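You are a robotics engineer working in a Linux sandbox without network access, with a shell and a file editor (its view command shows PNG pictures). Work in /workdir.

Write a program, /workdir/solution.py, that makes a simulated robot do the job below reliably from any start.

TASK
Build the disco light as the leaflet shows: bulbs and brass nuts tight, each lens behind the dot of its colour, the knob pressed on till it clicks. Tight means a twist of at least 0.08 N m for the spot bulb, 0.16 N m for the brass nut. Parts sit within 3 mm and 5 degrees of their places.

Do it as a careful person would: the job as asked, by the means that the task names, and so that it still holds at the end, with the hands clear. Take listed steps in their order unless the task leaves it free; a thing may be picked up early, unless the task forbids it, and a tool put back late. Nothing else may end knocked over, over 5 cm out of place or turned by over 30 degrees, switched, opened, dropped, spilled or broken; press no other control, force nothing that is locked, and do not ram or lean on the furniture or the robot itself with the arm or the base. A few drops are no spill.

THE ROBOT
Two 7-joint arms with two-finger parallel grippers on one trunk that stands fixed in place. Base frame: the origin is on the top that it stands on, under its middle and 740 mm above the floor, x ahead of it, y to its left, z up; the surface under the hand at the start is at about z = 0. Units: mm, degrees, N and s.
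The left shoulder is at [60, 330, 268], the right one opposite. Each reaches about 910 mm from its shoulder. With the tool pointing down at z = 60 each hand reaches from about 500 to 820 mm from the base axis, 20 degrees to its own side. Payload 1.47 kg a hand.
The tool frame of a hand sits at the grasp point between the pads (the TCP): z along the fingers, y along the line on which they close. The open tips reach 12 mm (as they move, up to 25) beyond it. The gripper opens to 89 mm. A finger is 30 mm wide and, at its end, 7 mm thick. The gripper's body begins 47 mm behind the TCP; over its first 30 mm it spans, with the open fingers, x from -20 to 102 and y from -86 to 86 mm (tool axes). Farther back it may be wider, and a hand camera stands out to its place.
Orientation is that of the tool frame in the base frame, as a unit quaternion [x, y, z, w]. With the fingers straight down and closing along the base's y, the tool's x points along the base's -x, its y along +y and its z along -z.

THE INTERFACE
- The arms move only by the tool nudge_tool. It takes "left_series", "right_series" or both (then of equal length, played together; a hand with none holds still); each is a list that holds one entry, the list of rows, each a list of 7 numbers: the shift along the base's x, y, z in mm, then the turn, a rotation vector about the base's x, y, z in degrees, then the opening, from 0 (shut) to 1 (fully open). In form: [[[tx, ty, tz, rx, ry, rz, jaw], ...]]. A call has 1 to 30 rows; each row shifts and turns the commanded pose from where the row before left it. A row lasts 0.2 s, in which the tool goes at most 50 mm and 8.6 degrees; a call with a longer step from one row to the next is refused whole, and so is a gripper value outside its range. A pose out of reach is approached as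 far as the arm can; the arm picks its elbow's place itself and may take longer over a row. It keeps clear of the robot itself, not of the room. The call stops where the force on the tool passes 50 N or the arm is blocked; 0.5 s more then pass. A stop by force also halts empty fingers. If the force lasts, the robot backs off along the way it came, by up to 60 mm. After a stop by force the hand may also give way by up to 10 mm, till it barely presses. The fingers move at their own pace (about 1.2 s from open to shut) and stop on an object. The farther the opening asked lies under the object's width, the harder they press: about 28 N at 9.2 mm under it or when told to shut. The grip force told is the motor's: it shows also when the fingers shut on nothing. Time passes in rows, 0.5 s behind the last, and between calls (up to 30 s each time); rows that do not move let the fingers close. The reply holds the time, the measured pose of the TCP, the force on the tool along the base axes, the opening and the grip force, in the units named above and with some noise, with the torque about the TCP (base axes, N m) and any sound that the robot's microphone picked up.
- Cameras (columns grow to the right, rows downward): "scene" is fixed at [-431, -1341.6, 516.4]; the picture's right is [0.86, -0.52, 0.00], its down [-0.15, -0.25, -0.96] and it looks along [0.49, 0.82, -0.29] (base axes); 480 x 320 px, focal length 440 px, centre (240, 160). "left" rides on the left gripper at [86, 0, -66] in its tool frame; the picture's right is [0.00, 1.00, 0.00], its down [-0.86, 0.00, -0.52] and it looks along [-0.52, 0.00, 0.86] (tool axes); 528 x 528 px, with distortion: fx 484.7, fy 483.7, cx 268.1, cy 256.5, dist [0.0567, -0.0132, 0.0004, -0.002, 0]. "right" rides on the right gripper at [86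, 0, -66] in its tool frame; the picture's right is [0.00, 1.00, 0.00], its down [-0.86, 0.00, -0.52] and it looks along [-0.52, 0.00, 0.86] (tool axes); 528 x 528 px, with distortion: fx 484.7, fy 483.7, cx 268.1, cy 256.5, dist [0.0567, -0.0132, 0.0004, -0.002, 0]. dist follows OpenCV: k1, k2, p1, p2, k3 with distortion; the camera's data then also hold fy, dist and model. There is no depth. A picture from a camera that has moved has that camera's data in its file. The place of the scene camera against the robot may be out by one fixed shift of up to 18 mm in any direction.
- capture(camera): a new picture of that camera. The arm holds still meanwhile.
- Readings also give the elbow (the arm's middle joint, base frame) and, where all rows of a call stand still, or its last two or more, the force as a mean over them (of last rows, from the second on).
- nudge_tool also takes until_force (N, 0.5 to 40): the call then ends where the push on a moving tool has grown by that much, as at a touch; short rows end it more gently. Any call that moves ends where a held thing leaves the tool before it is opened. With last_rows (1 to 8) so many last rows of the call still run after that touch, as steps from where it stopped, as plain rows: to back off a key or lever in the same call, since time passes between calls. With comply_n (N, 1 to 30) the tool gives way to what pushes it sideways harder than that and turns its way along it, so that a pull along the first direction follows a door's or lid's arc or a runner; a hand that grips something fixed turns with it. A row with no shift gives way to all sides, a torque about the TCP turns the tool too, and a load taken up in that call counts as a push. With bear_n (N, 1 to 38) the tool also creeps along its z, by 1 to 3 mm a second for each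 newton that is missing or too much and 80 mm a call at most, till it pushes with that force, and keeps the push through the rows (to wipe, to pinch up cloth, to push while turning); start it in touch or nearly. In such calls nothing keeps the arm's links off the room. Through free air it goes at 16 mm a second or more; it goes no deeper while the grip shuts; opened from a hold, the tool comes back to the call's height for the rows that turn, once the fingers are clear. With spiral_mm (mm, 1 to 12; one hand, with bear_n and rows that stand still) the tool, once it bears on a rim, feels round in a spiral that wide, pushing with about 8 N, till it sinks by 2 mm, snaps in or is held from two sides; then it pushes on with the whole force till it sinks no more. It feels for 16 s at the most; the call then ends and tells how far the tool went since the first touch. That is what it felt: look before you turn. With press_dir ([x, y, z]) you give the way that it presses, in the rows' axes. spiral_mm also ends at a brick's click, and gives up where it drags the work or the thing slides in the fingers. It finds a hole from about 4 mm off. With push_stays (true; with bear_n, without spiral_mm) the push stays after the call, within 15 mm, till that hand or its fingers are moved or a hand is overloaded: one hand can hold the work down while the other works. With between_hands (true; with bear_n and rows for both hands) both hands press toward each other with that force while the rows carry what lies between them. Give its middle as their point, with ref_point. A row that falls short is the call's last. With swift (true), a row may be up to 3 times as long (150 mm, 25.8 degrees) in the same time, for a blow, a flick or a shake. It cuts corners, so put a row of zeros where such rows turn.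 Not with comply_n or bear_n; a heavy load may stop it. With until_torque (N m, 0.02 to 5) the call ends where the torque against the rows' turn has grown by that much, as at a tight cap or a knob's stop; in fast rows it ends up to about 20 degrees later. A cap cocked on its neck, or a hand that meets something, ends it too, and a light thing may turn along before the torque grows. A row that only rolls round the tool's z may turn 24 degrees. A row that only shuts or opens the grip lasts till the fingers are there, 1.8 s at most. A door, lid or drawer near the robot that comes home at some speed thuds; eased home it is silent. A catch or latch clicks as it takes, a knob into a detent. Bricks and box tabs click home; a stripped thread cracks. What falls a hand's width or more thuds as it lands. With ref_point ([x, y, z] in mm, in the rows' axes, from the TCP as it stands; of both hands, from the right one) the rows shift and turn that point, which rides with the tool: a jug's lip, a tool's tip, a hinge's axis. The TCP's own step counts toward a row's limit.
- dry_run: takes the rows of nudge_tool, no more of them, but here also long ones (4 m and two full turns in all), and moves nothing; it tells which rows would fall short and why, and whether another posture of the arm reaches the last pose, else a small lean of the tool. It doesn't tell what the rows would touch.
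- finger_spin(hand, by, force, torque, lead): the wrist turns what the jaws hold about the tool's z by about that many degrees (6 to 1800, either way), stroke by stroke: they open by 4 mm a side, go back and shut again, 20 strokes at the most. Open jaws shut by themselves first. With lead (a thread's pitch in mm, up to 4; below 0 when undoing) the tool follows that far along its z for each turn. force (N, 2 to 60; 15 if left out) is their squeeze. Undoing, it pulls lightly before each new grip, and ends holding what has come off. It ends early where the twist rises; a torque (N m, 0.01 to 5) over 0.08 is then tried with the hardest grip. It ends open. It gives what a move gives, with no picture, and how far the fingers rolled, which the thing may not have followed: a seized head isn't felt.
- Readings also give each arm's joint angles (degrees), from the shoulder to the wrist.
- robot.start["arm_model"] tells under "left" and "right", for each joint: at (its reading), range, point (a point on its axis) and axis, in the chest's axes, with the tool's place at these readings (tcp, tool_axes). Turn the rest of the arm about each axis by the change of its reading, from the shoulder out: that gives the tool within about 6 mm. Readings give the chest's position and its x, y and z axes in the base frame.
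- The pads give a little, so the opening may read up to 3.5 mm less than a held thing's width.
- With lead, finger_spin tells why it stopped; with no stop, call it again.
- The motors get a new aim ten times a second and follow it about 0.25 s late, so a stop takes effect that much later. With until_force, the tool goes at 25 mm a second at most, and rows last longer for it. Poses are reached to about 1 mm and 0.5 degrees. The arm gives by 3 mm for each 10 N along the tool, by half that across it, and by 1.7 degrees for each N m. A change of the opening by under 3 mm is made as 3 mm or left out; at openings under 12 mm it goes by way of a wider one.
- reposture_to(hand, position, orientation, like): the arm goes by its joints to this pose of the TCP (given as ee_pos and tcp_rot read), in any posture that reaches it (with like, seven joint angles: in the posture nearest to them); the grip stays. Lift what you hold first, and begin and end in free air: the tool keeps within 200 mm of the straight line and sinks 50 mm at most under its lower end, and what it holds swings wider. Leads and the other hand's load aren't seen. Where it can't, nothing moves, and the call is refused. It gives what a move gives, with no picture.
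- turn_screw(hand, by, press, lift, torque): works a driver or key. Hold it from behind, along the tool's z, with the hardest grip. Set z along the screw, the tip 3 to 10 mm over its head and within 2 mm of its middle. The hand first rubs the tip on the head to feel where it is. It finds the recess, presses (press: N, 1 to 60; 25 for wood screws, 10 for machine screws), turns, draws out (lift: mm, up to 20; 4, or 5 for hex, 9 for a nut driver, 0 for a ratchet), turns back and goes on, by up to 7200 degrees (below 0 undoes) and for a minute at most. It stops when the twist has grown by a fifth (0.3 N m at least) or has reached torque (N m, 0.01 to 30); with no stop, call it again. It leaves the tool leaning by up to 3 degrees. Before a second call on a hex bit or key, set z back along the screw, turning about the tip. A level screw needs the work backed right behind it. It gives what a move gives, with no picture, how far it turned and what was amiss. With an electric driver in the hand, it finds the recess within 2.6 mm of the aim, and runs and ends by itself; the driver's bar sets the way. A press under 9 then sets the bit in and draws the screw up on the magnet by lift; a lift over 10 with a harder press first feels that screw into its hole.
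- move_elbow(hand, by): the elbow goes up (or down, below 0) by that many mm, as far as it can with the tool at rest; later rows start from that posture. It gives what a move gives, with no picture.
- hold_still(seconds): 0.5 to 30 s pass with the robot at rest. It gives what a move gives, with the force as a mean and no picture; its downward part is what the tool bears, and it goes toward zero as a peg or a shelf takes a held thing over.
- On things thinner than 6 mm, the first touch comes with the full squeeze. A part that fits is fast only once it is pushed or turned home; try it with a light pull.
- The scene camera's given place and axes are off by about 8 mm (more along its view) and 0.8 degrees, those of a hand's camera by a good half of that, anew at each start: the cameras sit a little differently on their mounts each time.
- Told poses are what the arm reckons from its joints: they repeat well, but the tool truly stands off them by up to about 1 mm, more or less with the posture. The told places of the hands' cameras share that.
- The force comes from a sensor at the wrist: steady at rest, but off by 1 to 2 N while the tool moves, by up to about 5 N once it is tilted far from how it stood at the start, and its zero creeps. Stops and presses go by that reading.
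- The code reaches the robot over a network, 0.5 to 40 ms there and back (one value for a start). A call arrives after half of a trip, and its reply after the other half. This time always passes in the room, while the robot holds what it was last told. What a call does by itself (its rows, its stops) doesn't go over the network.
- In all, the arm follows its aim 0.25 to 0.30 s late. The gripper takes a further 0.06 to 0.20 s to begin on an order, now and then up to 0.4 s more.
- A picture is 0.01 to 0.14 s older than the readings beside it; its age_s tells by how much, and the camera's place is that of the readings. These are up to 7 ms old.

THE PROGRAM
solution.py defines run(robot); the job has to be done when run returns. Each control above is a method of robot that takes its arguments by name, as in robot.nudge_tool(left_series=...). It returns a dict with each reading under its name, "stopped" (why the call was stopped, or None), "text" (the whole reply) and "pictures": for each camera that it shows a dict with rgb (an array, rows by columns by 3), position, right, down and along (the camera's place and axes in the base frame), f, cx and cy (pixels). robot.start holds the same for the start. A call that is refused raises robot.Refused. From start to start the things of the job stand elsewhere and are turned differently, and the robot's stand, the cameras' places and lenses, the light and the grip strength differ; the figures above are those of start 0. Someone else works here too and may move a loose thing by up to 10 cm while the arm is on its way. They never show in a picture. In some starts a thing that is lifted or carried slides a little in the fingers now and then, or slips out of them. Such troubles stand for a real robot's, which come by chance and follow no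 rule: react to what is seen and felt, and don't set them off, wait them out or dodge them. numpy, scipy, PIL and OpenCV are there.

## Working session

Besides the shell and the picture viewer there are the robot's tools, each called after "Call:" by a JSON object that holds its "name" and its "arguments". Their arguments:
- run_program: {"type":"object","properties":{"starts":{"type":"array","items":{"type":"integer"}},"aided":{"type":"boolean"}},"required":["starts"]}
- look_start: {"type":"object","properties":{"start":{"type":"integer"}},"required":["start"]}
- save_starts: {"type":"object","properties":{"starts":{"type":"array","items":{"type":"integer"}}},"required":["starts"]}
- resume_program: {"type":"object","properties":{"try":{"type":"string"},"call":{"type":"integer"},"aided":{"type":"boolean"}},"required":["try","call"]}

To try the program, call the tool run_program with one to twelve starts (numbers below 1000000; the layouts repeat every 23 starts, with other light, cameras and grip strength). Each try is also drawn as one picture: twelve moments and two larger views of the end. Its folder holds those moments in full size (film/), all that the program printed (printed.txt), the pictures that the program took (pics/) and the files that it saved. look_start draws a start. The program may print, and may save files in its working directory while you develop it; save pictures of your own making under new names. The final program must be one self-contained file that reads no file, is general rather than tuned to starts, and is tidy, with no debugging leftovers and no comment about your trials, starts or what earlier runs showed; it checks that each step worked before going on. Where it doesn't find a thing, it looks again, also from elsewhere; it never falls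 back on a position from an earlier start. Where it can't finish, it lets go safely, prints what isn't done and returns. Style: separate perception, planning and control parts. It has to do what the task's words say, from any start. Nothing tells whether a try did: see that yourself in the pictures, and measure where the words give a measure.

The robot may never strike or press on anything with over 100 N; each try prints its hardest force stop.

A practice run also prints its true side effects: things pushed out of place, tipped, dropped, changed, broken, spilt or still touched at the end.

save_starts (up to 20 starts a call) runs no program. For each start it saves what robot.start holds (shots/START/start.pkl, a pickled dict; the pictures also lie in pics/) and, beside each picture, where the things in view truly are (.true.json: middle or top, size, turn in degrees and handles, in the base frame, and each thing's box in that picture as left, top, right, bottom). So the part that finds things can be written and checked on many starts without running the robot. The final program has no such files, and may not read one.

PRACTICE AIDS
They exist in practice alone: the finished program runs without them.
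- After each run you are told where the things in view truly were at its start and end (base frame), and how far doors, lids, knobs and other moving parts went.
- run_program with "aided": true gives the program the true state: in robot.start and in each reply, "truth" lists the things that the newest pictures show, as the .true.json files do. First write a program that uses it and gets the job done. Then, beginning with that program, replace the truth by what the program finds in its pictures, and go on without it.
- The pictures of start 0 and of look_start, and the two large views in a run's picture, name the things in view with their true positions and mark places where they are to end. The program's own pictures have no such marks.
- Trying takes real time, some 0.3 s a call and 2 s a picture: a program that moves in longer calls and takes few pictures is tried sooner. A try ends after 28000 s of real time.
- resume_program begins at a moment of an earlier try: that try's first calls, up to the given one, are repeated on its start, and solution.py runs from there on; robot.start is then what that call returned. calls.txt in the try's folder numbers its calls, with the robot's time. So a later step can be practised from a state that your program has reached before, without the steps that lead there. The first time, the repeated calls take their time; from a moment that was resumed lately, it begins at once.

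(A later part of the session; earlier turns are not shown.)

Call:
{"name": "run_program", "arguments": {"starts": [166,167,169,170,171,172,173,174,175,176,177,178]}}

```text
start 166: the program ran to its end; ended at 1284 s after 528 calls; force stops 0; side effects: none; picture: runs/043_start166/film.png
truly, at the start (base frame, mm): disco light case middle [317.0, -252.0, 73.0], turned -79.0 degrees; lamp barrel middle [401.0, -469.0, 38.0], turned -6.0 degrees; red lens middle [234.0, -669.0, 14.0], turned 33.0 degrees; lamp barrel middle [372.0, -552.0, 38.0], turned 16.0 degrees; green lens middle [162.0, -375.0, 14.0], turned 26.0 degrees; lamp barrel middle [462.0, -641.0, 38.0], turned 9.0 degrees; blue lens middle [286.0, -499.0, 14.0], turned 11.0 degrees; front plate middle [437.0, 100.0, 16.0], turned -84.0 degrees; spot bulb middle [122.0, 92.0, 38.0], turned 16.0 degrees; spot bulb middle [138.0, 34.0, 38.0], turned 16.0 degrees; spot bulb middle [154.0, -24.0, 38.0], turned 16.0 degrees; brass nut middle [169.0, -512.0, 8.0], turned 34.0 degrees; brass nut middle [179.0, -576.0, 8.0], turned 2.0 degrees; speed knob middle [199.0, -454.0, 10.0], turned 20.0 degrees; plate rest middle [437.0, 100.0, 7.0], turned -84.0 degrees; leaflet middle [592.0, -375.0, 133.0], turned -89.0 degrees
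truly, at the end (base frame, mm): disco light case middle [317.0, -251.0, 73.0], turned -79.0 degrees; lamp barrel middle [323.0, -174.0, 88.0], turned 67.0 degrees; red lens middle [323.0, -174.0, 132.0], turned 121.0 degrees; lamp barrel middle [337.0, -248.0, 88.0], turned 111.0 degrees; green lens middle [337.0, -248.0, 132.0], turned 75.0 degrees; lamp barrel middle [351.0, -321.0, 88.0], turned 27.0 degrees; blue lens middle [351.0, -321.0, 132.0], turned 43.0 degrees; front plate middle [337.0, -248.0, 131.0], turned -79.0 degrees; brass nut middle [362.0, -380.0, 141.0], turned 55.0 degrees; speed knob middle [283.0, -296.0, 62.0], turned 73.0 degrees

start 167: the program ran to its end; ended at 1609 s after 671 calls; force stops 0; side effects: none; picture: runs/043_start167/film.png
truly, at the start (base frame, mm): disco light case middle [291.0, -254.0, 73.0], turned -83.0 degrees; lamp barrel middle [427.0, -450.0, 38.0], turned 11.0 degrees; red lens middle [250.0, -650.0, 14.0], turned 2.0 degrees; lamp barrel middle [391.0, -542.0, 38.0], turned -24.0 degrees; green lens middle [275.0, -472.0, 14.0], turned -4.0 degrees; lamp barrel middle [421.0, -627.0, 38.0], turned -16.0 degrees; blue lens middle [249.0, -572.0, 14.0], turned -1.0 degrees; front plate middle [397.0, 90.0, 16.0], turned -111.0 degrees; spot bulb middle [220.0, 92.0, 38.0], turned -20.0 degrees; spot bulb middle [199.0, 36.0, 38.0], turned -20.0 degrees; spot bulb middle [178.0, -20.0, 38.0], turned -20.0 degrees; brass nut middle [130.0, -435.0, 8.0], turned 15.0 degrees; brass nut middle [138.0, -530.0, 8.0], turned -18.0 degrees; speed knob middle [174.0, -364.0, 10.0], turned -19.0 degrees; plate rest middle [397.0, 90.0, 7.0], turned -111.0 degrees; bulb block middle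 [199.0, 36.0, 13.0], turned -110.0 degrees
truly, at the end (base frame, mm): disco light case middle [292.0, -253.0, 73.0], turned -83.0 degrees; lamp barrel middle [321.0, -326.0, 88.0], turned 4.0 degrees; red lens middle [304.0, -177.0, 132.0], turned 82.0 degrees; lamp barrel middle [304.0, -177.0, 88.0], turned 62.0 degrees; green lens middle [312.0, -251.0, 132.0], turned 51.0 degrees; lamp barrel middle [312.0, -251.0, 88.0], turned 75.0 degrees; blue lens middle [320.0, -326.0, 132.0], turned 60.0 degrees; front plate middle [311.0, -252.0, 131.0], turned -84.0 degrees; brass nut middle [327.0, -385.0, 141.0], turned 26.0 degrees; brass nut middle [296.0, -117.0, 141.0], turned -83.0 degrees; speed knob middle [254.0, -296.0, 62.0], turned 38.0 degrees
Trying again: the barrel slipped out of the fingers
Trying again: the barrel is not where it was
Trying again: the nut slipped out of the fingers

start 169: the program ran to its end; ended at 1239 s after 517 calls; force stops 0; side effects: none; picture: runs/043_start169/film.png
truly, at the start (base frame, mm): disco light case middle [286.0, -248.0, 73.0], turned -79.0 degrees; lamp barrel middle [376.0, -473.0, 38.0], turned 7.0 degrees; red lens middle [164.0, -567.0, 14.0], turned -20.0 degrees; lamp barrel middle [350.0, -556.0, 38.0], turned -4.0 degrees; green lens middle [275.0, -465.0, 14.0], turned 0.0 degrees; lamp barrel middle [444.0, -618.0, 38.0], turned 5.0 degrees; blue lens middle [267.0, -569.0, 14.0], turned -7.0 degrees; front plate middle [327.0, 104.0, 16.0], turned -87.0 degrees; spot bulb middle [123.0, 98.0, 38.0], turned 13.0 degrees; spot bulb middle [136.0, 39.0, 38.0], turned 13.0 degrees; brass nut middle [128.0, -473.0, 8.0], turned 15.0 degrees; brass nut middle [94.0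, -585.0, 8.0], turned -29.0 degrees; speed knob middle [160.0, -416.0, 10.0], turned 29.0 degrees; leaflet middle [532.0, -170.0, 133.0], turned -98.0 degrees; plate rest middle [327.0, 104.0, 7.0], turned -87.0 degrees; bulb block middle [136.0, 39.0, 13.0], turned -77.0 degrees
truly, at the end (base frame, mm): disco light case middle [286.0, -248.0, 73.0], turned -79.0 degrees; lamp barrel middle [306.0, -245.0, 88.0], turned 88.0 degrees; red lens middle [292.0, -171.0, 132.0], turned 73.0 degrees; lamp barrel middle [320.0, -318.0, 88.0], turned 15.0 degrees; green lens middle [306.0, -244.0, 132.0], turned 43.0 degrees; lamp barrel middle [292.0, -171.0, 88.0], turned 97.0 degrees; blue lens middle [320.0, -318.0, 132.0], turned 38.0 degrees; front plate middle [306.0, -244.0, 131.0], turned -79.0 degrees; brass nut middle [331.0, -377.0, 141.0], turned 83.0 degrees; brass nut middle [280.0, -112.0, 141.0], turned 8.0 degrees; speed knob middle [252.0, -293.0, 62.0], turned 80.0 degrees

start 170: the program ran to its end; ended at 1332 s after 557 calls; force stops 0; side effects: none; picture: runs/043_start170/film.png
truly, at the start (base frame, mm): disco light case middle [297.0, -248.0, 73.0], turned -87.0 degrees; lamp barrel middle [365.0, -475.0, 38.0], turned -2.0 degrees; red lens middle [199.0, -659.0, 14.0], turned 14.0 degrees; lamp barrel middle [445.0, -555.0, 38.0], turned -23.0 degrees; green lens middle [281.0, -476.0, 14.0], turned -4.0 degrees; lamp barrel middle [362.0, -653.0, 38.0], turned 30.0 degrees; blue lens middle [221.0, -566.0, 14.0], turned -15.0 degrees; front plate middle [365.0, 97.0, 16.0], turned -108.0 degrees; spot bulb middle [156.0, 73.0, 38.0], turned -15.0 degrees; spot bulb middle [140.0, 15.0, 38.0], turned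 -15.0 degrees; spot bulb middle [124.0, -43.0, 38.0], turned -15.0 degrees; brass nut middle [135.0, -444.0, 8.0], turned -35.0 degrees; brass nut middle [343.0, -584.0, 8.0], turned -7.0 degrees; speed knob middle [212.0, -456.0, 10.0], turned 37.0 degrees; leaflet middle [612.0, -318.0, 133.0], turned -95.0 degrees; bulb block middle [140.0, 15.0, 13.0], turned -105.0 degrees
truly, at the end (base frame, mm): disco light case middle [295.0, -248.0, 73.0], turned -88.0 degrees; lamp barrel middle [318.0, -322.0, 88.0], turned -4.0 degrees; red lens middle [312.0, -171.0, 132.0], turned 128.0 degrees; lamp barrel middle [312.0, -172.0, 88.0], turned 58.0 degrees; green lens middle [315.0, -247.0, 132.0], turned 46.0 degrees; lamp barrel middle [315.0, -247.0, 88.0], turned 125.0 degrees; blue lens middle [318.0, -322.0, 132.0], turned 43.0 degrees; front plate middle [315.0, -246.0, 131.0], turned -88.0 degrees; brass nut middle [320.0, -382.0, 141.0], turned 175.0 degrees; speed knob middle [254.0, -287.0, 62.0], turned 92.0 degrees
Trying again: the hand met something on its way to the nut

start 171: the program ran to its end; ended at 1261 s after 511 calls; force stops 0; side effects: none; picture: runs/043_start171/film.png
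truly, at the start (base frame, mm): disco light case middle [334.0, -255.0, 73.0], turned -99.0 degrees; lamp barrel middle [352.0, -470.0, 38.0], turned 4.0 degrees; red lens middle [191.0, -531.0, 14.0], turned 24.0 degrees; lamp barrel middle [375.0, -560.0, 38.0], turned -4.0 degrees; green lens middle [275.0, -465.0, 14.0], turned 0.0 degrees; lamp barrel middle [404.0, -665.0, 38.0], turned -2.0 degrees; blue lens middle [291.0, -543.0, 14.0], turned 1.0 degrees; front plate middle [300.0, 109.0, 16.0], turned -99.0 degrees; spot bulb middle [141.0, -11.0, 38.0], turned 6.0 degrees; spot bulb middle [148.0, -71.0, 38.0], turned 6.0 degrees; spot bulb middle [154.0, -131.0, 38.0], turned 6.0 degrees; brass nut middle [103.0, -491.0, 8.0], turned 28.0 degrees; brass nut middle [206.0, -599.0, 8.0], turned 39.0 degrees; speed knob middle [156.0, -338.0, 10.0], turned 27.0 degrees; bulb block middle [148.0, -71.0, 13.0], turned -84.0 degrees; plate rest middle [300.0, 109.0, 7.0], turned -99.0 degrees
truly, at the end (base frame, mm): disco light case middle [334.0, -255.0, 73.0], turned -99.0 degrees; lamp barrel middle [366.0, -184.0, 88.0], turned 65.0 degrees; red lens middle [366.0, -184.0, 132.0], turned 116.0 degrees; lamp barrel middle [343.0, -333.0, 88.0], turned 53.0 degrees; green lens middle [355.0, -259.0, 132.0], turned 38.0 degrees; lamp barrel middle [354.0, -258.0, 88.0], turned 78.0 degrees; blue lens middle [343.0, -332.0, 132.0], turned 49.0 degrees; front plate middle [353.0, -258.0, 131.0], turned -99.0 degrees; brass nut middle [333.0, -392.0, 141.0], turned 44.0 degrees; speed knob middle [287.0, -286.0, 62.0], turned 38.0 degrees

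start 172: the program ran to its end; ended at 1391 s after 572 calls; force stops 0; side effects: none; picture: runs/043_start172/film.png
truly, at the start (base frame, mm): disco light case middle [308.0, -190.0, 73.0], turned -40.0 degrees; lamp barrel middle [526.0, -282.0, 38.0], turned 44.0 degrees; red lens middle [499.0, -508.0, 14.0], turned 57.0 degrees; lamp barrel middle [577.0, -359.0, 38.0], turned 45.0 degrees; green lens middle [449.0, -341.0, 14.0], turned 51.0 degrees; lamp barrel middle [658.0, -319.0, 38.0], turned 48.0 degrees; blue lens middle [532.0, -429.0, 14.0], turned 50.0 degrees; front plate middle [101.0, 104.0, 16.0], turned -56.0 degrees; spot bulb middle [9.0, -143.0, 38.0], turned 53.0 degrees; spot bulb middle [57.0, -179.0, 38.0], turned 53.0 degrees; spot bulb middle [105.0, -215.0, 38.0], turned 53.0 degrees; brass nut middle [312.0, -472.0, 8.0], turned 37.0 degrees; brass nut middle [414.0, -487.0, 8.0], turned 39.0 degrees; speed knob middle [296.0, -397.0, 10.0], turned 54.0 degrees; leaflet middle [558.0, -7.0, 133.0], turned -29.0 degrees
truly, at the end (base frame, mm): disco light case middle [308.0, -190.0, 73.0], turned -40.0 degrees; lamp barrel middle [321.0, -174.0, 88.0], turned 43.0 degrees; red lens middle [263.0, -127.0, 132.0], turned 129.0 degrees; lamp barrel middle [263.0, -126.0, 88.0], turned 61.0 degrees; green lens middle [321.0, -175.0, 132.0], turned 103.0 degrees; lamp barrel middle [378.0, -223.0, 88.0], turned 67.0 degrees; blue lens middle [378.0, -222.0, 132.0], turned 138.0 degrees; front plate middle [321.0, -175.0, 131.0], turned -40.0 degrees; brass nut middle [216.0, -88.0, 141.0], turned -30.0 degrees; brass nut middle [424.0, -261.0, 141.0], turned 12.0 degrees; speed knob middle [310.0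, -246.0, 62.0], turned 90.0 degrees
Trying again: the blue lens slipped out of the fingers

start 173: the program ran to its end; ended at 1286 s after 517 calls; force stops 0; side effects: none; picture: runs/043_start173/film.png
truly, at the start (base frame, mm): disco light case middle [330.0, -146.0, 73.0], turned -45.0 degrees; lamp barrel middle [544.0, -201.0, 38.0], turned 46.0 degrees; red lens middle [573.0, -516.0, 14.0], turned 18.0 degrees; lamp barrel middle [610.0, -303.0, 38.0], turned 62.0 degrees; green lens middle [302.0, -346.0, 14.0], turned 44.0 degrees; lamp barrel middle [632.0, -422.0, 38.0], turned 36.0 degrees; blue lens middle [348.0, -405.0, 14.0], turned 52.0 degrees; front plate middle [132.0, 121.0, 16.0], turned -40.0 degrees; spot bulb middle [41.0, -131.0, 38.0], turned 60.0 degrees; spot bulb middle [93.0, -161.0, 38.0], turned 60.0 degrees; spot bulb middle [145.0, -191.0, 38.0], turned 60.0 degrees; brass nut middle [372.0, -465.0, 8.0], turned 59.0 degrees; brass nut middle [415.0, -490.0, 8.0], turned 37.0 degrees; speed knob middle [438.0, -375.0, 10.0], turned 78.0 degrees; leaflet middle [653.0, -35.0, 133.0], turned -44.0 degrees; bulb block middle [93.0, -161.0, 13.0], turned -30.0 degrees
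truly, at the end (base frame, mm): disco light case middle [330.0, -146.0, 73.0], turned -45.0 degrees; lamp barrel middle [345.0, -132.0, 88.0], turned 31.0 degrees; red lens middle [293.0, -78.0, 132.0], turned 82.0 degrees; lamp barrel middle [398.0, -185.0, 88.0], turned 74.0 degrees; green lens middle [345.0, -132.0, 132.0], turned 92.0 degrees; lamp barrel middle [292.0, -79.0, 88.0], turned 134.0 degrees; blue lens middle [398.0, -185.0, 132.0], turned 96.0 degrees; front plate middle [345.0, -132.0, 131.0], turned -45.0 degrees; brass nut middle [440.0, -228.0, 141.0], turned 31.0 degrees; brass nut middle [250.0, -36.0, 141.0], turned -8.0 degrees; speed knob middle [327.0, -202.0, 62.0], turned 115.0 degrees; filter packet middle [205.0, 460.0, 15.0], turned -40.0 degrees

start 174: the program ran to its end; ended at 1387 s after 553 calls; force stops 0; side effects: none; picture: runs/043_start174/film.png
truly, at the start (base frame, mm): disco light case middle [318.0, -186.0, 73.0], turned -44.0 degrees; lamp barrel middle [543.0, -248.0, 38.0], turned 31.0 degrees; red lens middle [539.0, -531.0, 14.0], turned 53.0 degrees; lamp barrel middle [609.0, -308.0, 38.0], turned 74.0 degrees; green lens middle [305.0, -374.0, 14.0], turned 34.0 degrees; lamp barrel middle [708.0, -335.0, 38.0], turned 83.0 degrees; blue lens middle [478.0, -420.0, 14.0], turned 40.0 degrees; front plate middle [127.0, 112.0, 16.0], turned -40.0 degrees; spot bulb middle [40.0, -158.0, 38.0], turned 59.0 degrees; spot bulb middle [91.0, -189.0, 38.0], turned 59.0 degrees; spot bulb middle [142.0, -220.0, 38.0], turned 59.0 degrees; brass nut middle [361.0, -447.0, 8.0], turned 8.0 degrees; brass nut middle [374.0, -529.0, 8.0], turned 54.0 degrees; speed knob middle [225.0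, -358.0, 10.0], turned 8.0 degrees; leaflet middle [529.0, 68.0, 133.0], turned -52.0 degrees; bulb block middle [91.0, -189.0, 13.0], turned -31.0 degrees
truly, at the end (base frame, mm): disco light case middle [318.0, -186.0, 73.0], turned -44.0 degrees; lamp barrel middle [278.0, -120.0, 88.0], turned 23.0 degrees; red lens middle [279.0, -120.0, 132.0], turned 122.0 degrees; lamp barrel middle [387.0, -223.0, 88.0], turned 88.0 degrees; green lens middle [333.0, -172.0, 132.0], turned 76.0 degrees; lamp barrel middle [333.0, -171.0, 88.0], turned 84.0 degrees; blue lens middle [387.0, -223.0, 132.0], turned 72.0 degrees; front plate middle [332.0, -172.0, 131.0], turned -44.0 degrees; brass nut middle [234.0, -78.0, 141.0], turned -79.0 degrees; brass nut middle [430.0, -265.0, 141.0], turned 28.0 degrees; speed knob middle [316.0, -242.0, 62.0], turned 34.0 degrees; filter packet middle [205.0, 460.0, 15.0], turned -40.0 degrees
Trying again: the nut is not where it was

start 175: the program ran to its end; ended at 1266 s after 530 calls; force stops 0; side effects: none; picture: runs/043_start175/film.png
truly, at the start (base frame, mm): disco light case middle [303.0, -253.0, 73.0], turned -93.0 degrees; lamp barrel middle [455.0, -368.0, 38.0], turned 0.0 degrees; red lens middle [242.0, -634.0, 14.0], turned -17.0 degrees; lamp barrel middle [388.0, -546.0, 38.0], turned -15.0 degrees; lamp barrel middle [351.0, -641.0, 38.0], turned -26.0 degrees; blue lens middle [396.0, -459.0, 14.0], turned 9.0 degrees; front plate middle [363.0, 96.0, 16.0], turned -92.0 degrees; spot bulb middle [143.0, 80.0, 38.0], turned 38.0 degrees; spot bulb middle [180.0, 32.0, 38.0], turned 38.0 degrees; spot bulb middle [217.0, -15.0, 38.0], turned 38.0 degrees; brass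 nut middle [179.0, -622.0, 8.0], turned 17.0 degrees; speed knob middle [300.0, -454.0, 10.0], turned -30.0 degrees; leaflet middle [620.0, -160.0, 133.0], turned -95.0 degrees; plate rest middle [363.0, 96.0, 7.0], turned -92.0 degrees; bulb block middle [180.0, 32.0, 13.0], turned -52.0 degrees
truly, at the end (base frame, mm): disco light case middle [303.0, -254.0, 73.0], turned -93.0 degrees; lamp barrel middle [327.0, -179.0, 88.0], turned 63.0 degrees; red lens middle [327.0, -180.0, 132.0], turned 84.0 degrees; lamp barrel middle [323.0, -255.0, 88.0], turned 61.0 degrees; green lens middle [323.0, -255.0, 132.0], turned 87.0 degrees; lamp barrel middle [320.0, -329.0, 88.0], turned 48.0 degrees; blue lens middle [320.0, -330.0, 132.0], turned 28.0 degrees; front plate middle [323.0, -255.0, 131.0], turned -93.0 degrees; brass nut middle [317.0, -389.0, 141.0], turned 9.0 degrees; brass nut middle [329.0, -120.0, 141.0], turned 38.0 degrees; speed knob middle [259.0, -289.0, 62.0], turned 71.0 degrees

start 176: the program ran to its end; ended at 1290 s after 533 calls; force stops 0; side effects: none; picture: runs/043_start176/film.png
truly, at the start (base frame, mm): disco light case middle [273.0, -246.0, 73.0], turned -81.0 degrees; lamp barrel middle [407.0, -473.0, 38.0], turned 9.0 degrees; red lens middle [163.0, -574.0, 14.0], turned 36.0 degrees; lamp barrel middle [354.0, -560.0, 38.0], turned 0.0 degrees; green lens middle [287.0, -469.0, 14.0], turned -16.0 degrees; lamp barrel middle [358.0, -672.0, 38.0], turned -21.0 degrees; blue lens middle [281.0, -544.0, 14.0], turned 0.0 degrees; front plate middle [368.0, 126.0, 16.0], turned -94.0 degrees; spot bulb middle [157.0, 105.0, 38.0], turned 32.0 degrees; spot bulb middle [188.0, 54.0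, 38.0], turned 32.0 degrees; spot bulb middle [220.0, 4.0, 38.0], turned 32.0 degrees; brass nut middle [191.0, -507.0, 8.0], turned -7.0 degrees; brass nut middle [90.0, -531.0, 8.0], turned -35.0 degrees; speed knob middle [122.0, -401.0, 10.0], turned -36.0 degrees; leaflet middle [587.0, -221.0, 133.0], turned -79.0 degrees; plate rest middle [368.0, 126.0, 7.0], turned -94.0 degrees
truly, at the end (base frame, mm): disco light case middle [273.0, -245.0, 73.0], turned -81.0 degrees; lamp barrel middle [305.0, -316.0, 88.0], turned 10.0 degrees; red lens middle [282.0, -168.0, 132.0], turned 127.0 degrees; lamp barrel middle [293.0, -242.0, 88.0], turned 91.0 degrees; green lens middle [293.0, -242.0, 132.0], turned 39.0 degrees; lamp barrel middle [282.0, -168.0, 88.0], turned 82.0 degrees; blue lens middle [304.0, -316.0, 132.0], turned 53.0 degrees; front plate middle [293.0, -242.0, 131.0], turned -81.0 degrees; brass nut middle [272.0, -109.0, 141.0], turned -64.0 degrees; brass nut middle [314.0, -376.0, 141.0], turned 3.0 degrees; speed knob middle [237.0, -289.0, 62.0], turned 36.0 degrees

start 177: the program ran to its end; ended at 1300 s after 517 calls; force stops 0; side effects: none; picture: runs/043_start177/film.png
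truly, at the start (base frame, mm): disco light case middle [238.0, -246.0, 73.0], turned -103.0 degrees; lamp barrel middle [386.0, -414.0, 38.0], turned 26.0 degrees; red lens middle [306.0, -648.0, 14.0], turned -32.0 degrees; lamp barrel middle [470.0, -536.0, 38.0], turned 21.0 degrees; green lens middle [288.0, -473.0, 14.0], turned 15.0 degrees; lamp barrel middle [397.0, -653.0, 38.0], turned 0.0 degrees; blue lens middle [207.0, -544.0, 14.0], turned 14.0 degrees; front plate middle [311.0, 137.0, 16.0], turned -80.0 degrees; spot bulb middle [195.0, 119.0, 38.0], turned -9.0 degrees; spot bulb middle [186.0, 60.0, 38.0], turned -9.0 degrees; spot bulb middle [177.0, 0.0, 38.0], turned -9.0 degrees; brass nut middle [149.0, -448.0, 8.0], turned -25.0 degrees; brass nut middle [121.0, -509.0, 8.0], turned 13.0 degrees; speed knob middle [209.0, -478.0, 10.0], turned -4.0 degrees; bulb block middle [186.0, 60.0, 13.0], turned -99.0 degrees; plate rest middle [311.0, 137.0, 7.0], turned -80.0 degrees
truly, at the end (base frame, mm): disco light case middle [238.0, -246.0, 73.0], turned -103.0 degrees; lamp barrel middle [258.0, -250.0, 88.0], turned 73.0 degrees; red lens middle [275.0, -177.0, 132.0], turned 53.0 degrees; lamp barrel middle [275.0, -177.0, 88.0], turned 125.0 degrees; green lens middle [259.0, -250.0, 132.0], turned 79.0 degrees; lamp barrel middle [242.0, -323.0, 88.0], turned 76.0 degrees; blue lens middle [242.0, -323.0, 132.0], turned 72.0 degrees; front plate middle [258.0, -249.0, 131.0], turned -103.0 degrees; brass nut middle [228.0, -382.0, 141.0], turned -26.0 degrees; speed knob middle [189.0, -273.0, 62.0], turned 58.0 degrees

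start 178: the program ran to its end; ended at 1266 s after 518 calls; force stops 0; side effects: none; picture: runs/043_start178/film.png
truly, at the start (base frame, mm): disco light case middle [285.0, -250.0, 73.0], turned -80.0 degrees; lamp barrel middle [394.0, -476.0, 38.0], turned -3.0 degrees; red lens middle [195.0, -595.0, 14.0], turned 19.0 degrees; lamp barrel middle [404.0, -555.0, 38.0], turned 24.0 degrees; green lens middle [275.0, -474.0, 14.0], turned 6.0 degrees; lamp barrel middle [362.0, -675.0, 38.0], turned -7.0 degrees; blue lens middle [320.0, -559.0, 14.0], turned 13.0 degrees; front plate middle [334.0, 99.0, 16.0], turned -96.0 degrees; spot bulb middle [157.0, 96.0, 38.0], turned 9.0 degrees; spot bulb middle [166.0, 37.0, 38.0], turned 9.0 degrees; spot bulb middle [175.0, -22.0, 38.0], turned 9.0 degrees; brass nut middle [114.0, -450.0, 8.0], turned -1.0 degrees; brass nut middle [84.0, -540.0, 8.0], turned -17.0 degrees; speed knob middle [156.0, -326.0, 10.0], turned 12.0 degrees; plate rest middle [334.0, 99.0, 7.0], turned -96.0 degrees; bulb block middle [166.0, 37.0, 13.0], turned -81.0 degrees
truly, at the end (base frame, mm): disco light case middle [285.0, -250.0, 73.0], turned -80.0 degrees; lamp barrel middle [293.0, -173.0, 88.0], turned 76.0 degrees; red lens middle [293.0, -172.0, 132.0], turned 106.0 degrees; lamp barrel middle [318.0, -321.0, 88.0], turned 37.0 degrees; green lens middle [306.0, -247.0, 132.0], turned 49.0 degrees; lamp barrel middle [305.0, -246.0, 88.0], turned 97.0 degrees; blue lens middle [318.0, -321.0, 132.0], turned 49.0 degrees; front plate middle [305.0, -247.0, 131.0], turned -80.0 degrees; brass nut middle [328.0, -380.0, 141.0], turned 23.0 degrees; brass nut middle [282.0, -114.0,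 141.0], turned -76.0 degrees; speed knob middle [250.0, -294.0, 62.0], turned 18.0 degrees
```

```bash
cd /workdir && cat src/*.py | cmp - solution.py && echo same; wc -l solution.py; ls; ls -d runs/043* 2>/dev/null || find . -maxdepth 3 -name "043*" | head -20
```

```text
same
1756 solution.py
ba.pkl
ba.py
ba2.py
build.py
check.py
common.py
cs.py
dev.py
dev_drop.py
dev_drop1.py
dev_drop2.py
dev_k.py
dev_log.py
dev_p1.py
dev_p2.py
dev_plate.py
dev_survey.py
dev_x.py
dv.py
e1.py
e2.py
e3.py
e4.py
e5.py
e6.py
e7.py
e8.py
ed.py
lay.py
mos.py
pics
runs
shots
solution.py
src
src_ctx2
src_ctx3
src_ctx6
src_ctx7
src_ctx8a
src_ctx8b
src_ctx9a
src_ctx9b
src_ctx9c
src_ctx9d
start0
t.py
t1.py
t10.py
t11.py
t12.py
t13.py
t14.py
t15.py
t16.py
t17.py
t18.py
t19.py
t2.py
t20.py
t21.py
t22.py
t23.py
t24.py
t25.py
t26.py
t27.py
t28.py
t29.py
t3.py
t30.py
t31.py
t32.py
t33.py
t34.py
t35.py
t36.py
t37.py
t38.py
t39.py
t4.py
t40.py
t41.py
t42.py
t43.py
t44.py
t45.py
t5.py
t6.py
t7.py
t8.py
t9.py
unused.py
v
runs/043_start166
runs/043_start167
runs/043_start169
runs/043_start170
runs/043_start171
runs/043_start172
runs/043_start173
runs/043_start174
runs/043_start175
runs/043_start176
runs/043_start177
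runs/043_start178
```

```bash
cd /workdir && cat check.py | head -80; cat t35.py; cat t40.py
```

```text
exec(open('dev.py').read())
# heights of bulbs and nuts in the check pictures of an unlogged run; the case is fitted in the same picture
def views_of(r):
    calls=[l.split() for l in open(f'runs/{r}/calls.txt') if l[0].isdigit()]
    caps=[i for i,c in enumerate(calls) if c[3]=='capture']
    files=sorted(glob.glob(f'runs/{r}/pics/*_right.png'),key=lambda f:int(os.path.basename(f).split('_')[0]))[-len(caps):]
    cam=Camera(); V=[]
    for i,f in zip(caps,files):
        pic=json.load(open(f[:-3]+'json')); pic['rgb']=cv2.imread(f)[...,::-1]
        v=View(pic,np.zeros(3),89,cam); v.tool=Pose(np.array(pic['position'])-v.tool.axes@CAMERA_MOUNT.place,v.tool.axes)
        v.n=i+1; v.tag=''; v.after_spin=any(c[3]=='finger_spin' for c in calls[max(i-5,0):i]); V.append(v)
    return V,cam,calls
if __name__=='__main__':
  rows=[]
  for r in sys.argv[1:]:
    V,cam,calls=views_of(r); b=Bench(); cam.learn_colour(V[:11]); b.find_case(V[:11]); b.case=calibrate(cam,V[:18],b.case)
    colours=b.dot_colours(V[:18]); seats=seats_in_order(colours); out=[]; ims=[]
    for v,seat in zip([v for v in V if v.after_spin],[s for s in seats if s.kind.torque]):
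        k=seat.kind; v.opening=open_for(k)
        b.fitted={s:s.pose(s.kind.home) for s in seats[:seats.index(seat)]}
        spot=seat.pose(k.home).place
        hide=Part(k,b.case*seat.pose(k.home)).pieces()
        case,sup=b.fit_case([v],b.case,[sideways(v,b.case,spot)],hide,reach=12)
        b.case=case
        pose,s2=max((fit([v],k.standing,case*seat.pose(h),[UPWARD],b.hiding(),reach=0) for h in (k.home,(k.home+k.seated)/2,k.seated)),key=lambda e:e[1])
        out.append(f'{k.name} {case.inverse()(pose.place)[2]-k.home:+.1f} ({s2:.2f})')
        ims.append(crop(v,pose(k.middle),45,110))
    ims.append(cv2.resize((255*(V[-1].rgb[...,::-1]/255)**0.8).astype('u1'),(110,110),interpolation=cv2.INTER_AREA))
    rows.append(np.hstack(ims))
    print(r,colours,sum(v.after_spin for v in V),'|',', '.join(out),flush=True)
  pickle.dump(rows,open(f'/tmp/rows_{sys.argv[1]}.pkl','wb'))
exec(open('check.py').read().split("if __name__")[0])
ims=[]
for r in sys.argv[1:]:
    V,cam,calls=views_of(r)
    # a survey's first view stands about 430 mm high at swing -85
    starts=[i for i,v in enumerate(V) if min(np.linalg.norm(v.tool.place-survey_poses(s)[0].place) for s in (0,7,-7,4,-4))<5]
    for i in starts[1:]:
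        a,b=V[i-1].n,V[i].n
        print(r,'survey at call',b,'t',calls[b-1][1],'last picture at',a,V[i-1].tool.place,[c[3][:5]+f'@{c[1]}' for c in calls[a:b-1]])
        im=cv2.resize((255*(V[i-1].rgb[...,::-1]/255)**0.8).astype('u1'),(260,260),interpolation=cv2.INTER_AREA)
        cv2.putText(im,f'{r[-3:]} call {a}',(2,14),0,0.5,(0,255,255),1); ims.append(im)
mosaic(ims,'v/a.png',5,1)
exec(open('check.py').read().split("if __name__")[0])
V,cam,calls=views_of(sys.argv[1]); a,b=map(int,sys.argv[2:4]); G=[v for v in V if a<=v.n<=b]
show(G,cols=int(sys.argv[4]),scale=float(sys.argv[5]))
```

```bash
cd /workdir && export OMP_NUM_THREADS=1; nproc; (for r in 166 167 169 170 171 172 173 174 175 176 177 178; do echo 043_start$r; done) | xargs -P 4 -n 3 python3 check.py 2>&1 | sort
```

```text
1
043_start166 ['red', 'green', 'blue'] 5 | bulb -0.1 (0.97), bulb -0.2 (0.98), bulb -0.1 (0.97), nut -0.2 (0.93), nut +0.3 (0.87)
043_start167 ['red', 'green', 'blue'] 5 | bulb +0.0 (0.97), bulb +0.4 (0.97), bulb +0.1 (0.97), nut -1.0 (0.75), nut -0.5 (0.94)
043_start169 ['red', 'green', 'blue'] 5 | bulb +0.1 (0.97), bulb +0.4 (0.97), bulb +0.6 (0.96), nut -1.0 (0.82), nut +1.4 (0.97)
043_start170 ['red', 'green', 'blue'] 4 | bulb -0.2 (0.98), bulb -0.1 (0.97), bulb -0.3 (0.98), nut +0.8 (0.95)
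043_start171 ['red', 'green', 'blue'] 5 | bulb -0.2 (0.94), bulb -0.1 (0.94), bulb -0.1 (0.93), nut -0.2 (0.86), nut -0.5 (0.97)
043_start172 ['red', 'green', 'blue'] 5 | bulb -0.0 (0.97), bulb -0.2 (0.97), bulb -0.7 (0.98), nut -0.1 (0.89), nut +0.2 (0.95)
043_start173 ['red', 'green', 'blue'] 5 | bulb -0.1 (0.98), bulb -0.4 (0.96), bulb -1.3 (0.92), nut +0.8 (0.81), nut +0.3 (0.82)
043_start174 ['red', 'green', 'blue'] 5 | bulb +0.2 (0.93), bulb +0.0 (0.97), bulb +0.5 (0.92), nut +1.6 (0.89), nut +1.3 (0.93)
043_start175 ['red', 'green', 'blue'] 5 | bulb -0.3 (0.95), bulb -0.7 (0.95), bulb -0.3 (0.81), nut -1.3 (0.72), nut -1.0 (0.91)
043_start176 ['red', 'green', 'blue'] 5 | bulb +0.1 (0.95), bulb +0.2 (0.94), bulb +0.1 (0.97), nut +1.3 (0.95), nut +0.5 (0.92)
043_start177 ['red', 'green', 'blue'] 5 | bulb +0.6 (0.94), bulb -0.2 (0.95), bulb -0.2 (0.94), nut -0.4 (0.81), nut +2.1 (0.94)
043_start178 ['red', 'green', 'blue'] 5 | bulb -0.3 (0.93), bulb -0.2 (0.91), bulb -0.1 (0.94), nut +0.3 (0.93), nut -0.3 (0.82)
```

```bash
cd /workdir && export OMP_NUM_THREADS=1; cat runs/043_start170/printed.txt; python3 t35.py 043_start170; ls runs/043_start170
```

```text
Trying again: the hand met something on its way to the nut
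043_start170 survey at call 511 t 1199.4 last picture at 476 [ 326.95 -380.08  188.02] ['nudge@1045.5', 'nudge@1047.4', 'nudge@1065.1', 'nudge@1066.7', 'nudge@1067.5', 'nudge@1068.6', 'nudge@1069.4', 'repos@1072.2', 'dry_r@1072.2', 'nudge@1076.3', 'nudge@1078.3', 'finge@1120.2', 'nudge@1121.5', 'nudge@1122.5', 'nudge@1123.6', 'nudge@1124.4', 'repos@1128.9', 'dry_r@1128.9', 'nudge@1133.0', 'nudge@1135.0', 'finge@1177.8', 'nudge@1179.1', 'nudge@1180.1', 'nudge@1181.2', 'nudge@1182.0', 'repos@1186.5', 'dry_r@1186.5', 'nudge@1190.7', 'nudge@1192.6', 'nudge@1193.4', 'nudge@1194.5', 'repos@1196.3', 'repos@1197.9', 'nudge@1199.4']
calls.txt
film
film.png
pics
printed.txt
solution.py
```

```bash
cd /workdir && sed -n '430,600p' runs/043_start170/calls.txt | cut -c1-220
```

```text
430 869.9 s nudge_tool
431 874.6 s reposture_to
432 874.6 s dry_run
433 878.6 s nudge_tool
434 880.5 s nudge_tool
435 922.3 s finger_spin
436 923.7 s nudge_tool
437 924.6 s nudge_tool
438 925.8 s nudge_tool
439 926.5 s nudge_tool
440 931.2 s reposture_to
441 931.2 s dry_run
442 935.2 s nudge_tool
443 937.1 s nudge_tool
444 978.0 s finger_spin
445 979.4 s nudge_tool
446 980.3 s nudge_tool
447 981.5 s nudge_tool
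448 982.2 s nudge_tool
449 986.9 s reposture_to
450 986.9 s dry_run
451 991.0 s nudge_tool
452 993.0 s nudge_tool
453 1008.4 s finger_spin
454 1009.7 s nudge_tool
455 1010.6 s nudge_tool
456 1011.8 s nudge_tool
457 1011.8 s capture
458 1016.9 s nudge_tool
459 1023.5 s reposture_to
460 1025.0 s reposture_to
461 1026.0 s nudge_tool
462 1026.0 s dry_run
463 1026.0 s capture
464 1030.2 s nudge_tool
465 1030.2 s capture
466 1032.3 s nudge_tool
467 1033.6 s nudge_tool
468 1033.6 s capture
469 1034.6 s nudge_tool
470 1035.8 s nudge_tool
471 1038.7 s reposture_to
472 1038.7 s dry_run
473 1038.7 s capture
474 1039.8 s nudge_tool
475 1044.5 s nudge_tool
476 1044.5 s capture
477 1045.5 s nudge_tool
478 1047.4 s nudge_tool
479 1065.1 s nudge_tool
480 1066.7 s nudge_tool
481 1067.5 s nudge_tool
482 1068.6 s nudge_tool
483 1069.4 s nudge_tool
484 1072.2 s reposture_to
485 1072.2 s dry_run
486 1076.3 s nudge_tool
487 1078.3 s nudge_tool
488 1120.2 s finger_spin
489 1121.5 s nudge_tool
490 1122.5 s nudge_tool
491 1123.6 s nudge_tool
492 1124.4 s nudge_tool
493 1128.9 s reposture_to
494 1128.9 s dry_run
495 1133.0 s nudge_tool
496 1135.0 s nudge_tool
497 1177.8 s finger_spin
498 1179.1 s nudge_tool
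499 1180.1 s nudge_tool
500 1181.2 s nudge_tool
501 1182.0 s nudge_tool
502 1186.5 s reposture_to
503 1186.5 s dry_run
504 1190.7 s nudge_tool
505 1192.6 s nudge_tool
506 1193.4 s nudge_tool
507 1194.5 s nudge_tool
508 1196.3 s reposture_to
509 1197.9 s reposture_to
510 1199.4 s nudge_tool
511 1199.4 s capture
512 1201.8 s reposture_to
513 1201.8 s capture
514 1203.5 s reposture_to
515 1203.5 s capture
516 1205.2 s reposture_to
517 1205.3 s capture
518 1206.9 s reposture_to
519 1207.8 s nudge_tool
520 1207.8 s capture
521 1209.4 s reposture_to
522 1210.2 s nudge_tool
523 1210.2 s capture
524 1211.9 s reposture_to
525 1213.0 s nudge_tool
526 1213.1 s capture
527 1215.4 s reposture_to
528 1215.4 s capture
529 1217.7 s reposture_to
530 1219.2 s nudge_tool
531 1219.2 s capture
532 1221.6 s reposture_to
533 1223.1 s nudge_tool
534 1223.1 s capture
535 1225.5 s reposture_to
536 1227.0 s nudge_tool
537 1227.0 s capture
538 1241.7 s nudge_tool
539 1245.9 s reposture_to
540 1245.9 s dry_run
541 1250.1 s nudge_tool
542 1252.0 s nudge_tool
543 1293.2 s finger_spin
544 1294.5 s nudge_tool
545 1295.5 s nudge_tool
546 1296.7 s nudge_tool
547 1297.4 s nudge_tool
548 1302.1 s reposture_to
549 1302.1 s dry_run
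550 1306.1 s nudge_tool
551 1307.8 s nudge_tool
552 1325.1 s finger_spin
553 1326.4 s nudge_tool
554 1327.3 s nudge_tool
555 1328.5 s nudge_tool
556 1330.9 s reposture_to
557 1332.5 s nudge_tool
```

View /workdir/runs/043_start170/film.png

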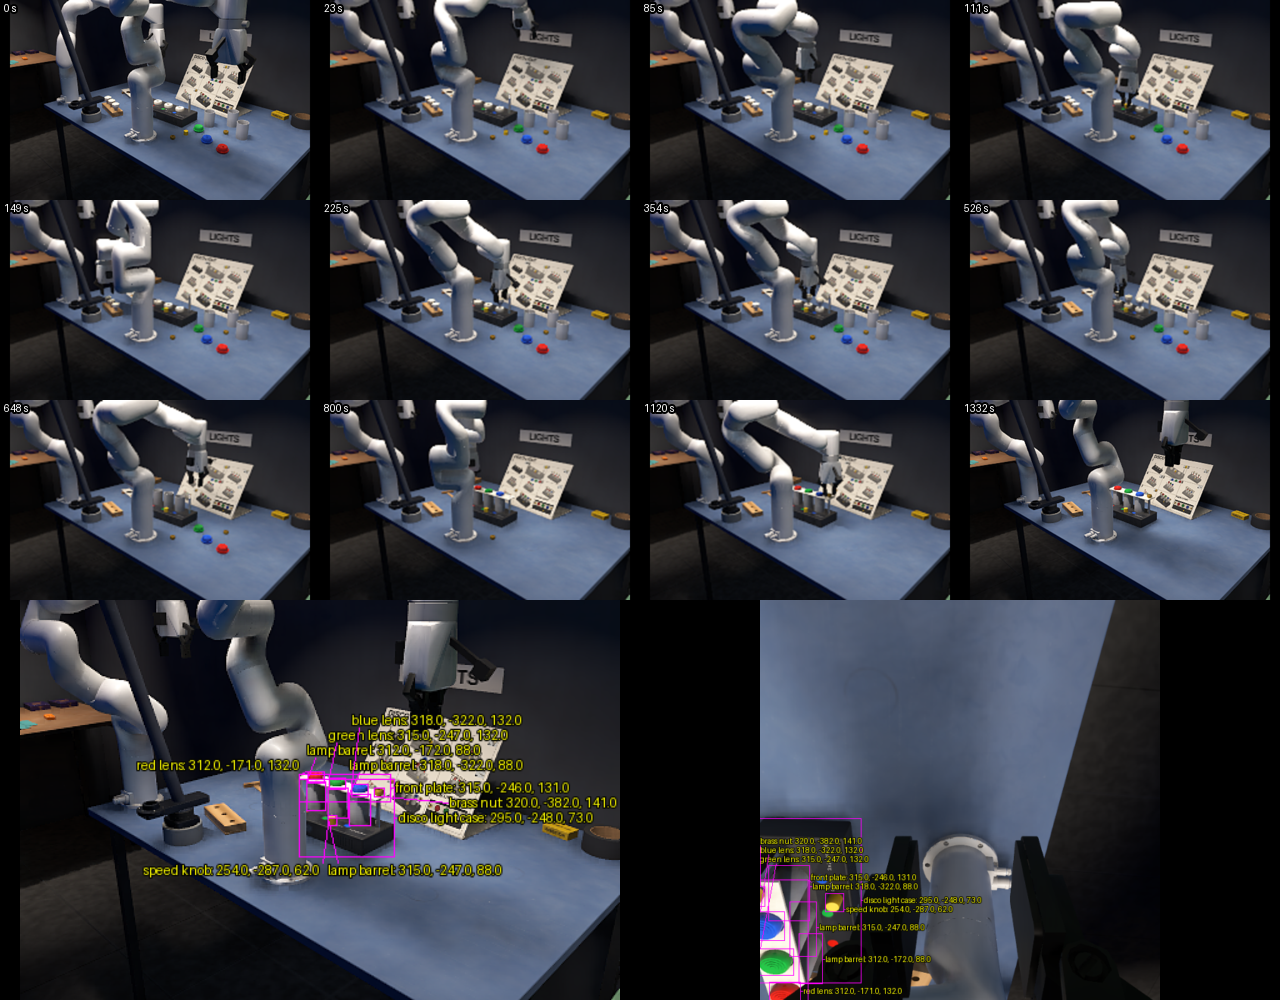

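```bash
cd /workdir && ls src; wc -l src/*; grep -n "on its way to" -r src; grep -n "^def \|^class \|    def " src/*control* src/*job* 2>/dev/null | head -150
```

```text
a_base.py
b_things.py
c_see.py
d_kin.py
e_control.py
f_job.py
  139 src/a_base.py
  197 src/b_things.py
  549 src/c_see.py
  429 src/d_kin.py
  163 src/e_control.py
  279 src/f_job.py
 1756 total
src/f_job.py:125:            need(not arm.descend(*stretch(station)), f'the hand met something on its way to the {kind.name}')
src/f_job.py:215:                 f'the hand met something on its way to the {kind.name}')
src/e_control.py:12:class Setback(Exception):
src/e_control.py:16:class Refusal(Setback):
src/e_control.py:20:def need(success, trouble):
src/e_control.py:26:def row_between(start, end):
src/e_control.py:30:class Arm:
src/e_control.py:33:    def __init__(self, robot, hand):
src/e_control.py:43:    def reading(self, name):
src/e_control.py:47:    def pose(self):
src/e_control.py:51:    def joints(self):
src/e_control.py:55:    def width(self):
src/e_control.py:58:    def _ask(self, control, **arguments):
src/e_control.py:64:    def _act(self, control, aim=None, **arguments):
src/e_control.py:77:    def _series(self, rows):
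src/e_control.py:80:    def _glide(self, target, step, **options):
src/e_control.py:90:    def reaches(self, poses):
src/e_control.py:95:    def move(self, target):
src/e_control.py:99:    def feel(self, target, step=2.0):
src/e_control.py:105:    def descend(self, start, end, step=5.0):
src/e_control.py:111:    def withdraw(self, keep=0):
src/e_control.py:118:    def _reposture(self, pose, joints):
src/e_control.py:122:    def swing(self, goal, joints):
src/e_control.py:136:    def open_to(self, opening):
src/e_control.py:140:    def clasp(self, width):
src/e_control.py:145:    def press(self, force):
src/e_control.py:150:    def seek_hole(self, radius):
src/e_control.py:154:    def screw(self, kind, degrees):
src/e_control.py:162:    def picture(self):
src/f_job.py:12:class Builder:
src/f_job.py:15:    def __init__(self, robot):
src/f_job.py:27:    def way_to(self, goal):
src/f_job.py:31:    def travel(self, goal):
src/f_job.py:43:    def go_over(self, options):
src/f_job.py:54:    def leave(self):
src/f_job.py:59:    def look(self):
src/f_job.py:62:    def look_from(self, poses):
src/f_job.py:71:    def make_room(self):
src/f_job.py:76:    def survey(self):
src/f_job.py:99:    def hunt(self, kind, count, views):
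src/f_job.py:108:    def inspect(self, kind, rough, far_views=()):
src/f_job.py:115:    def fetch(self, kind, options):
src/f_job.py:133:    def lay_down(self, station):
src/f_job.py:144:    def make_ready(self, seat):
src/f_job.py:156:    def aim_again(self, seat, station):
src/f_job.py:164:    def set_down(self, station, spiral=3):
src/f_job.py:168:        def is_down():
src/f_job.py:176:    def put_on(self, seat):
src/f_job.py:194:    def press_home(self, seat):
src/f_job.py:206:    def screw_down(self, seat):
src/f_job.py:224:    def fit_part(self, seat):
src/f_job.py:238:    def free_hand(self):
src/f_job.py:246:    def build(self):
src/f_job.py:266:    def stand_down(self):
src/f_job.py:271:def run(robot):
```

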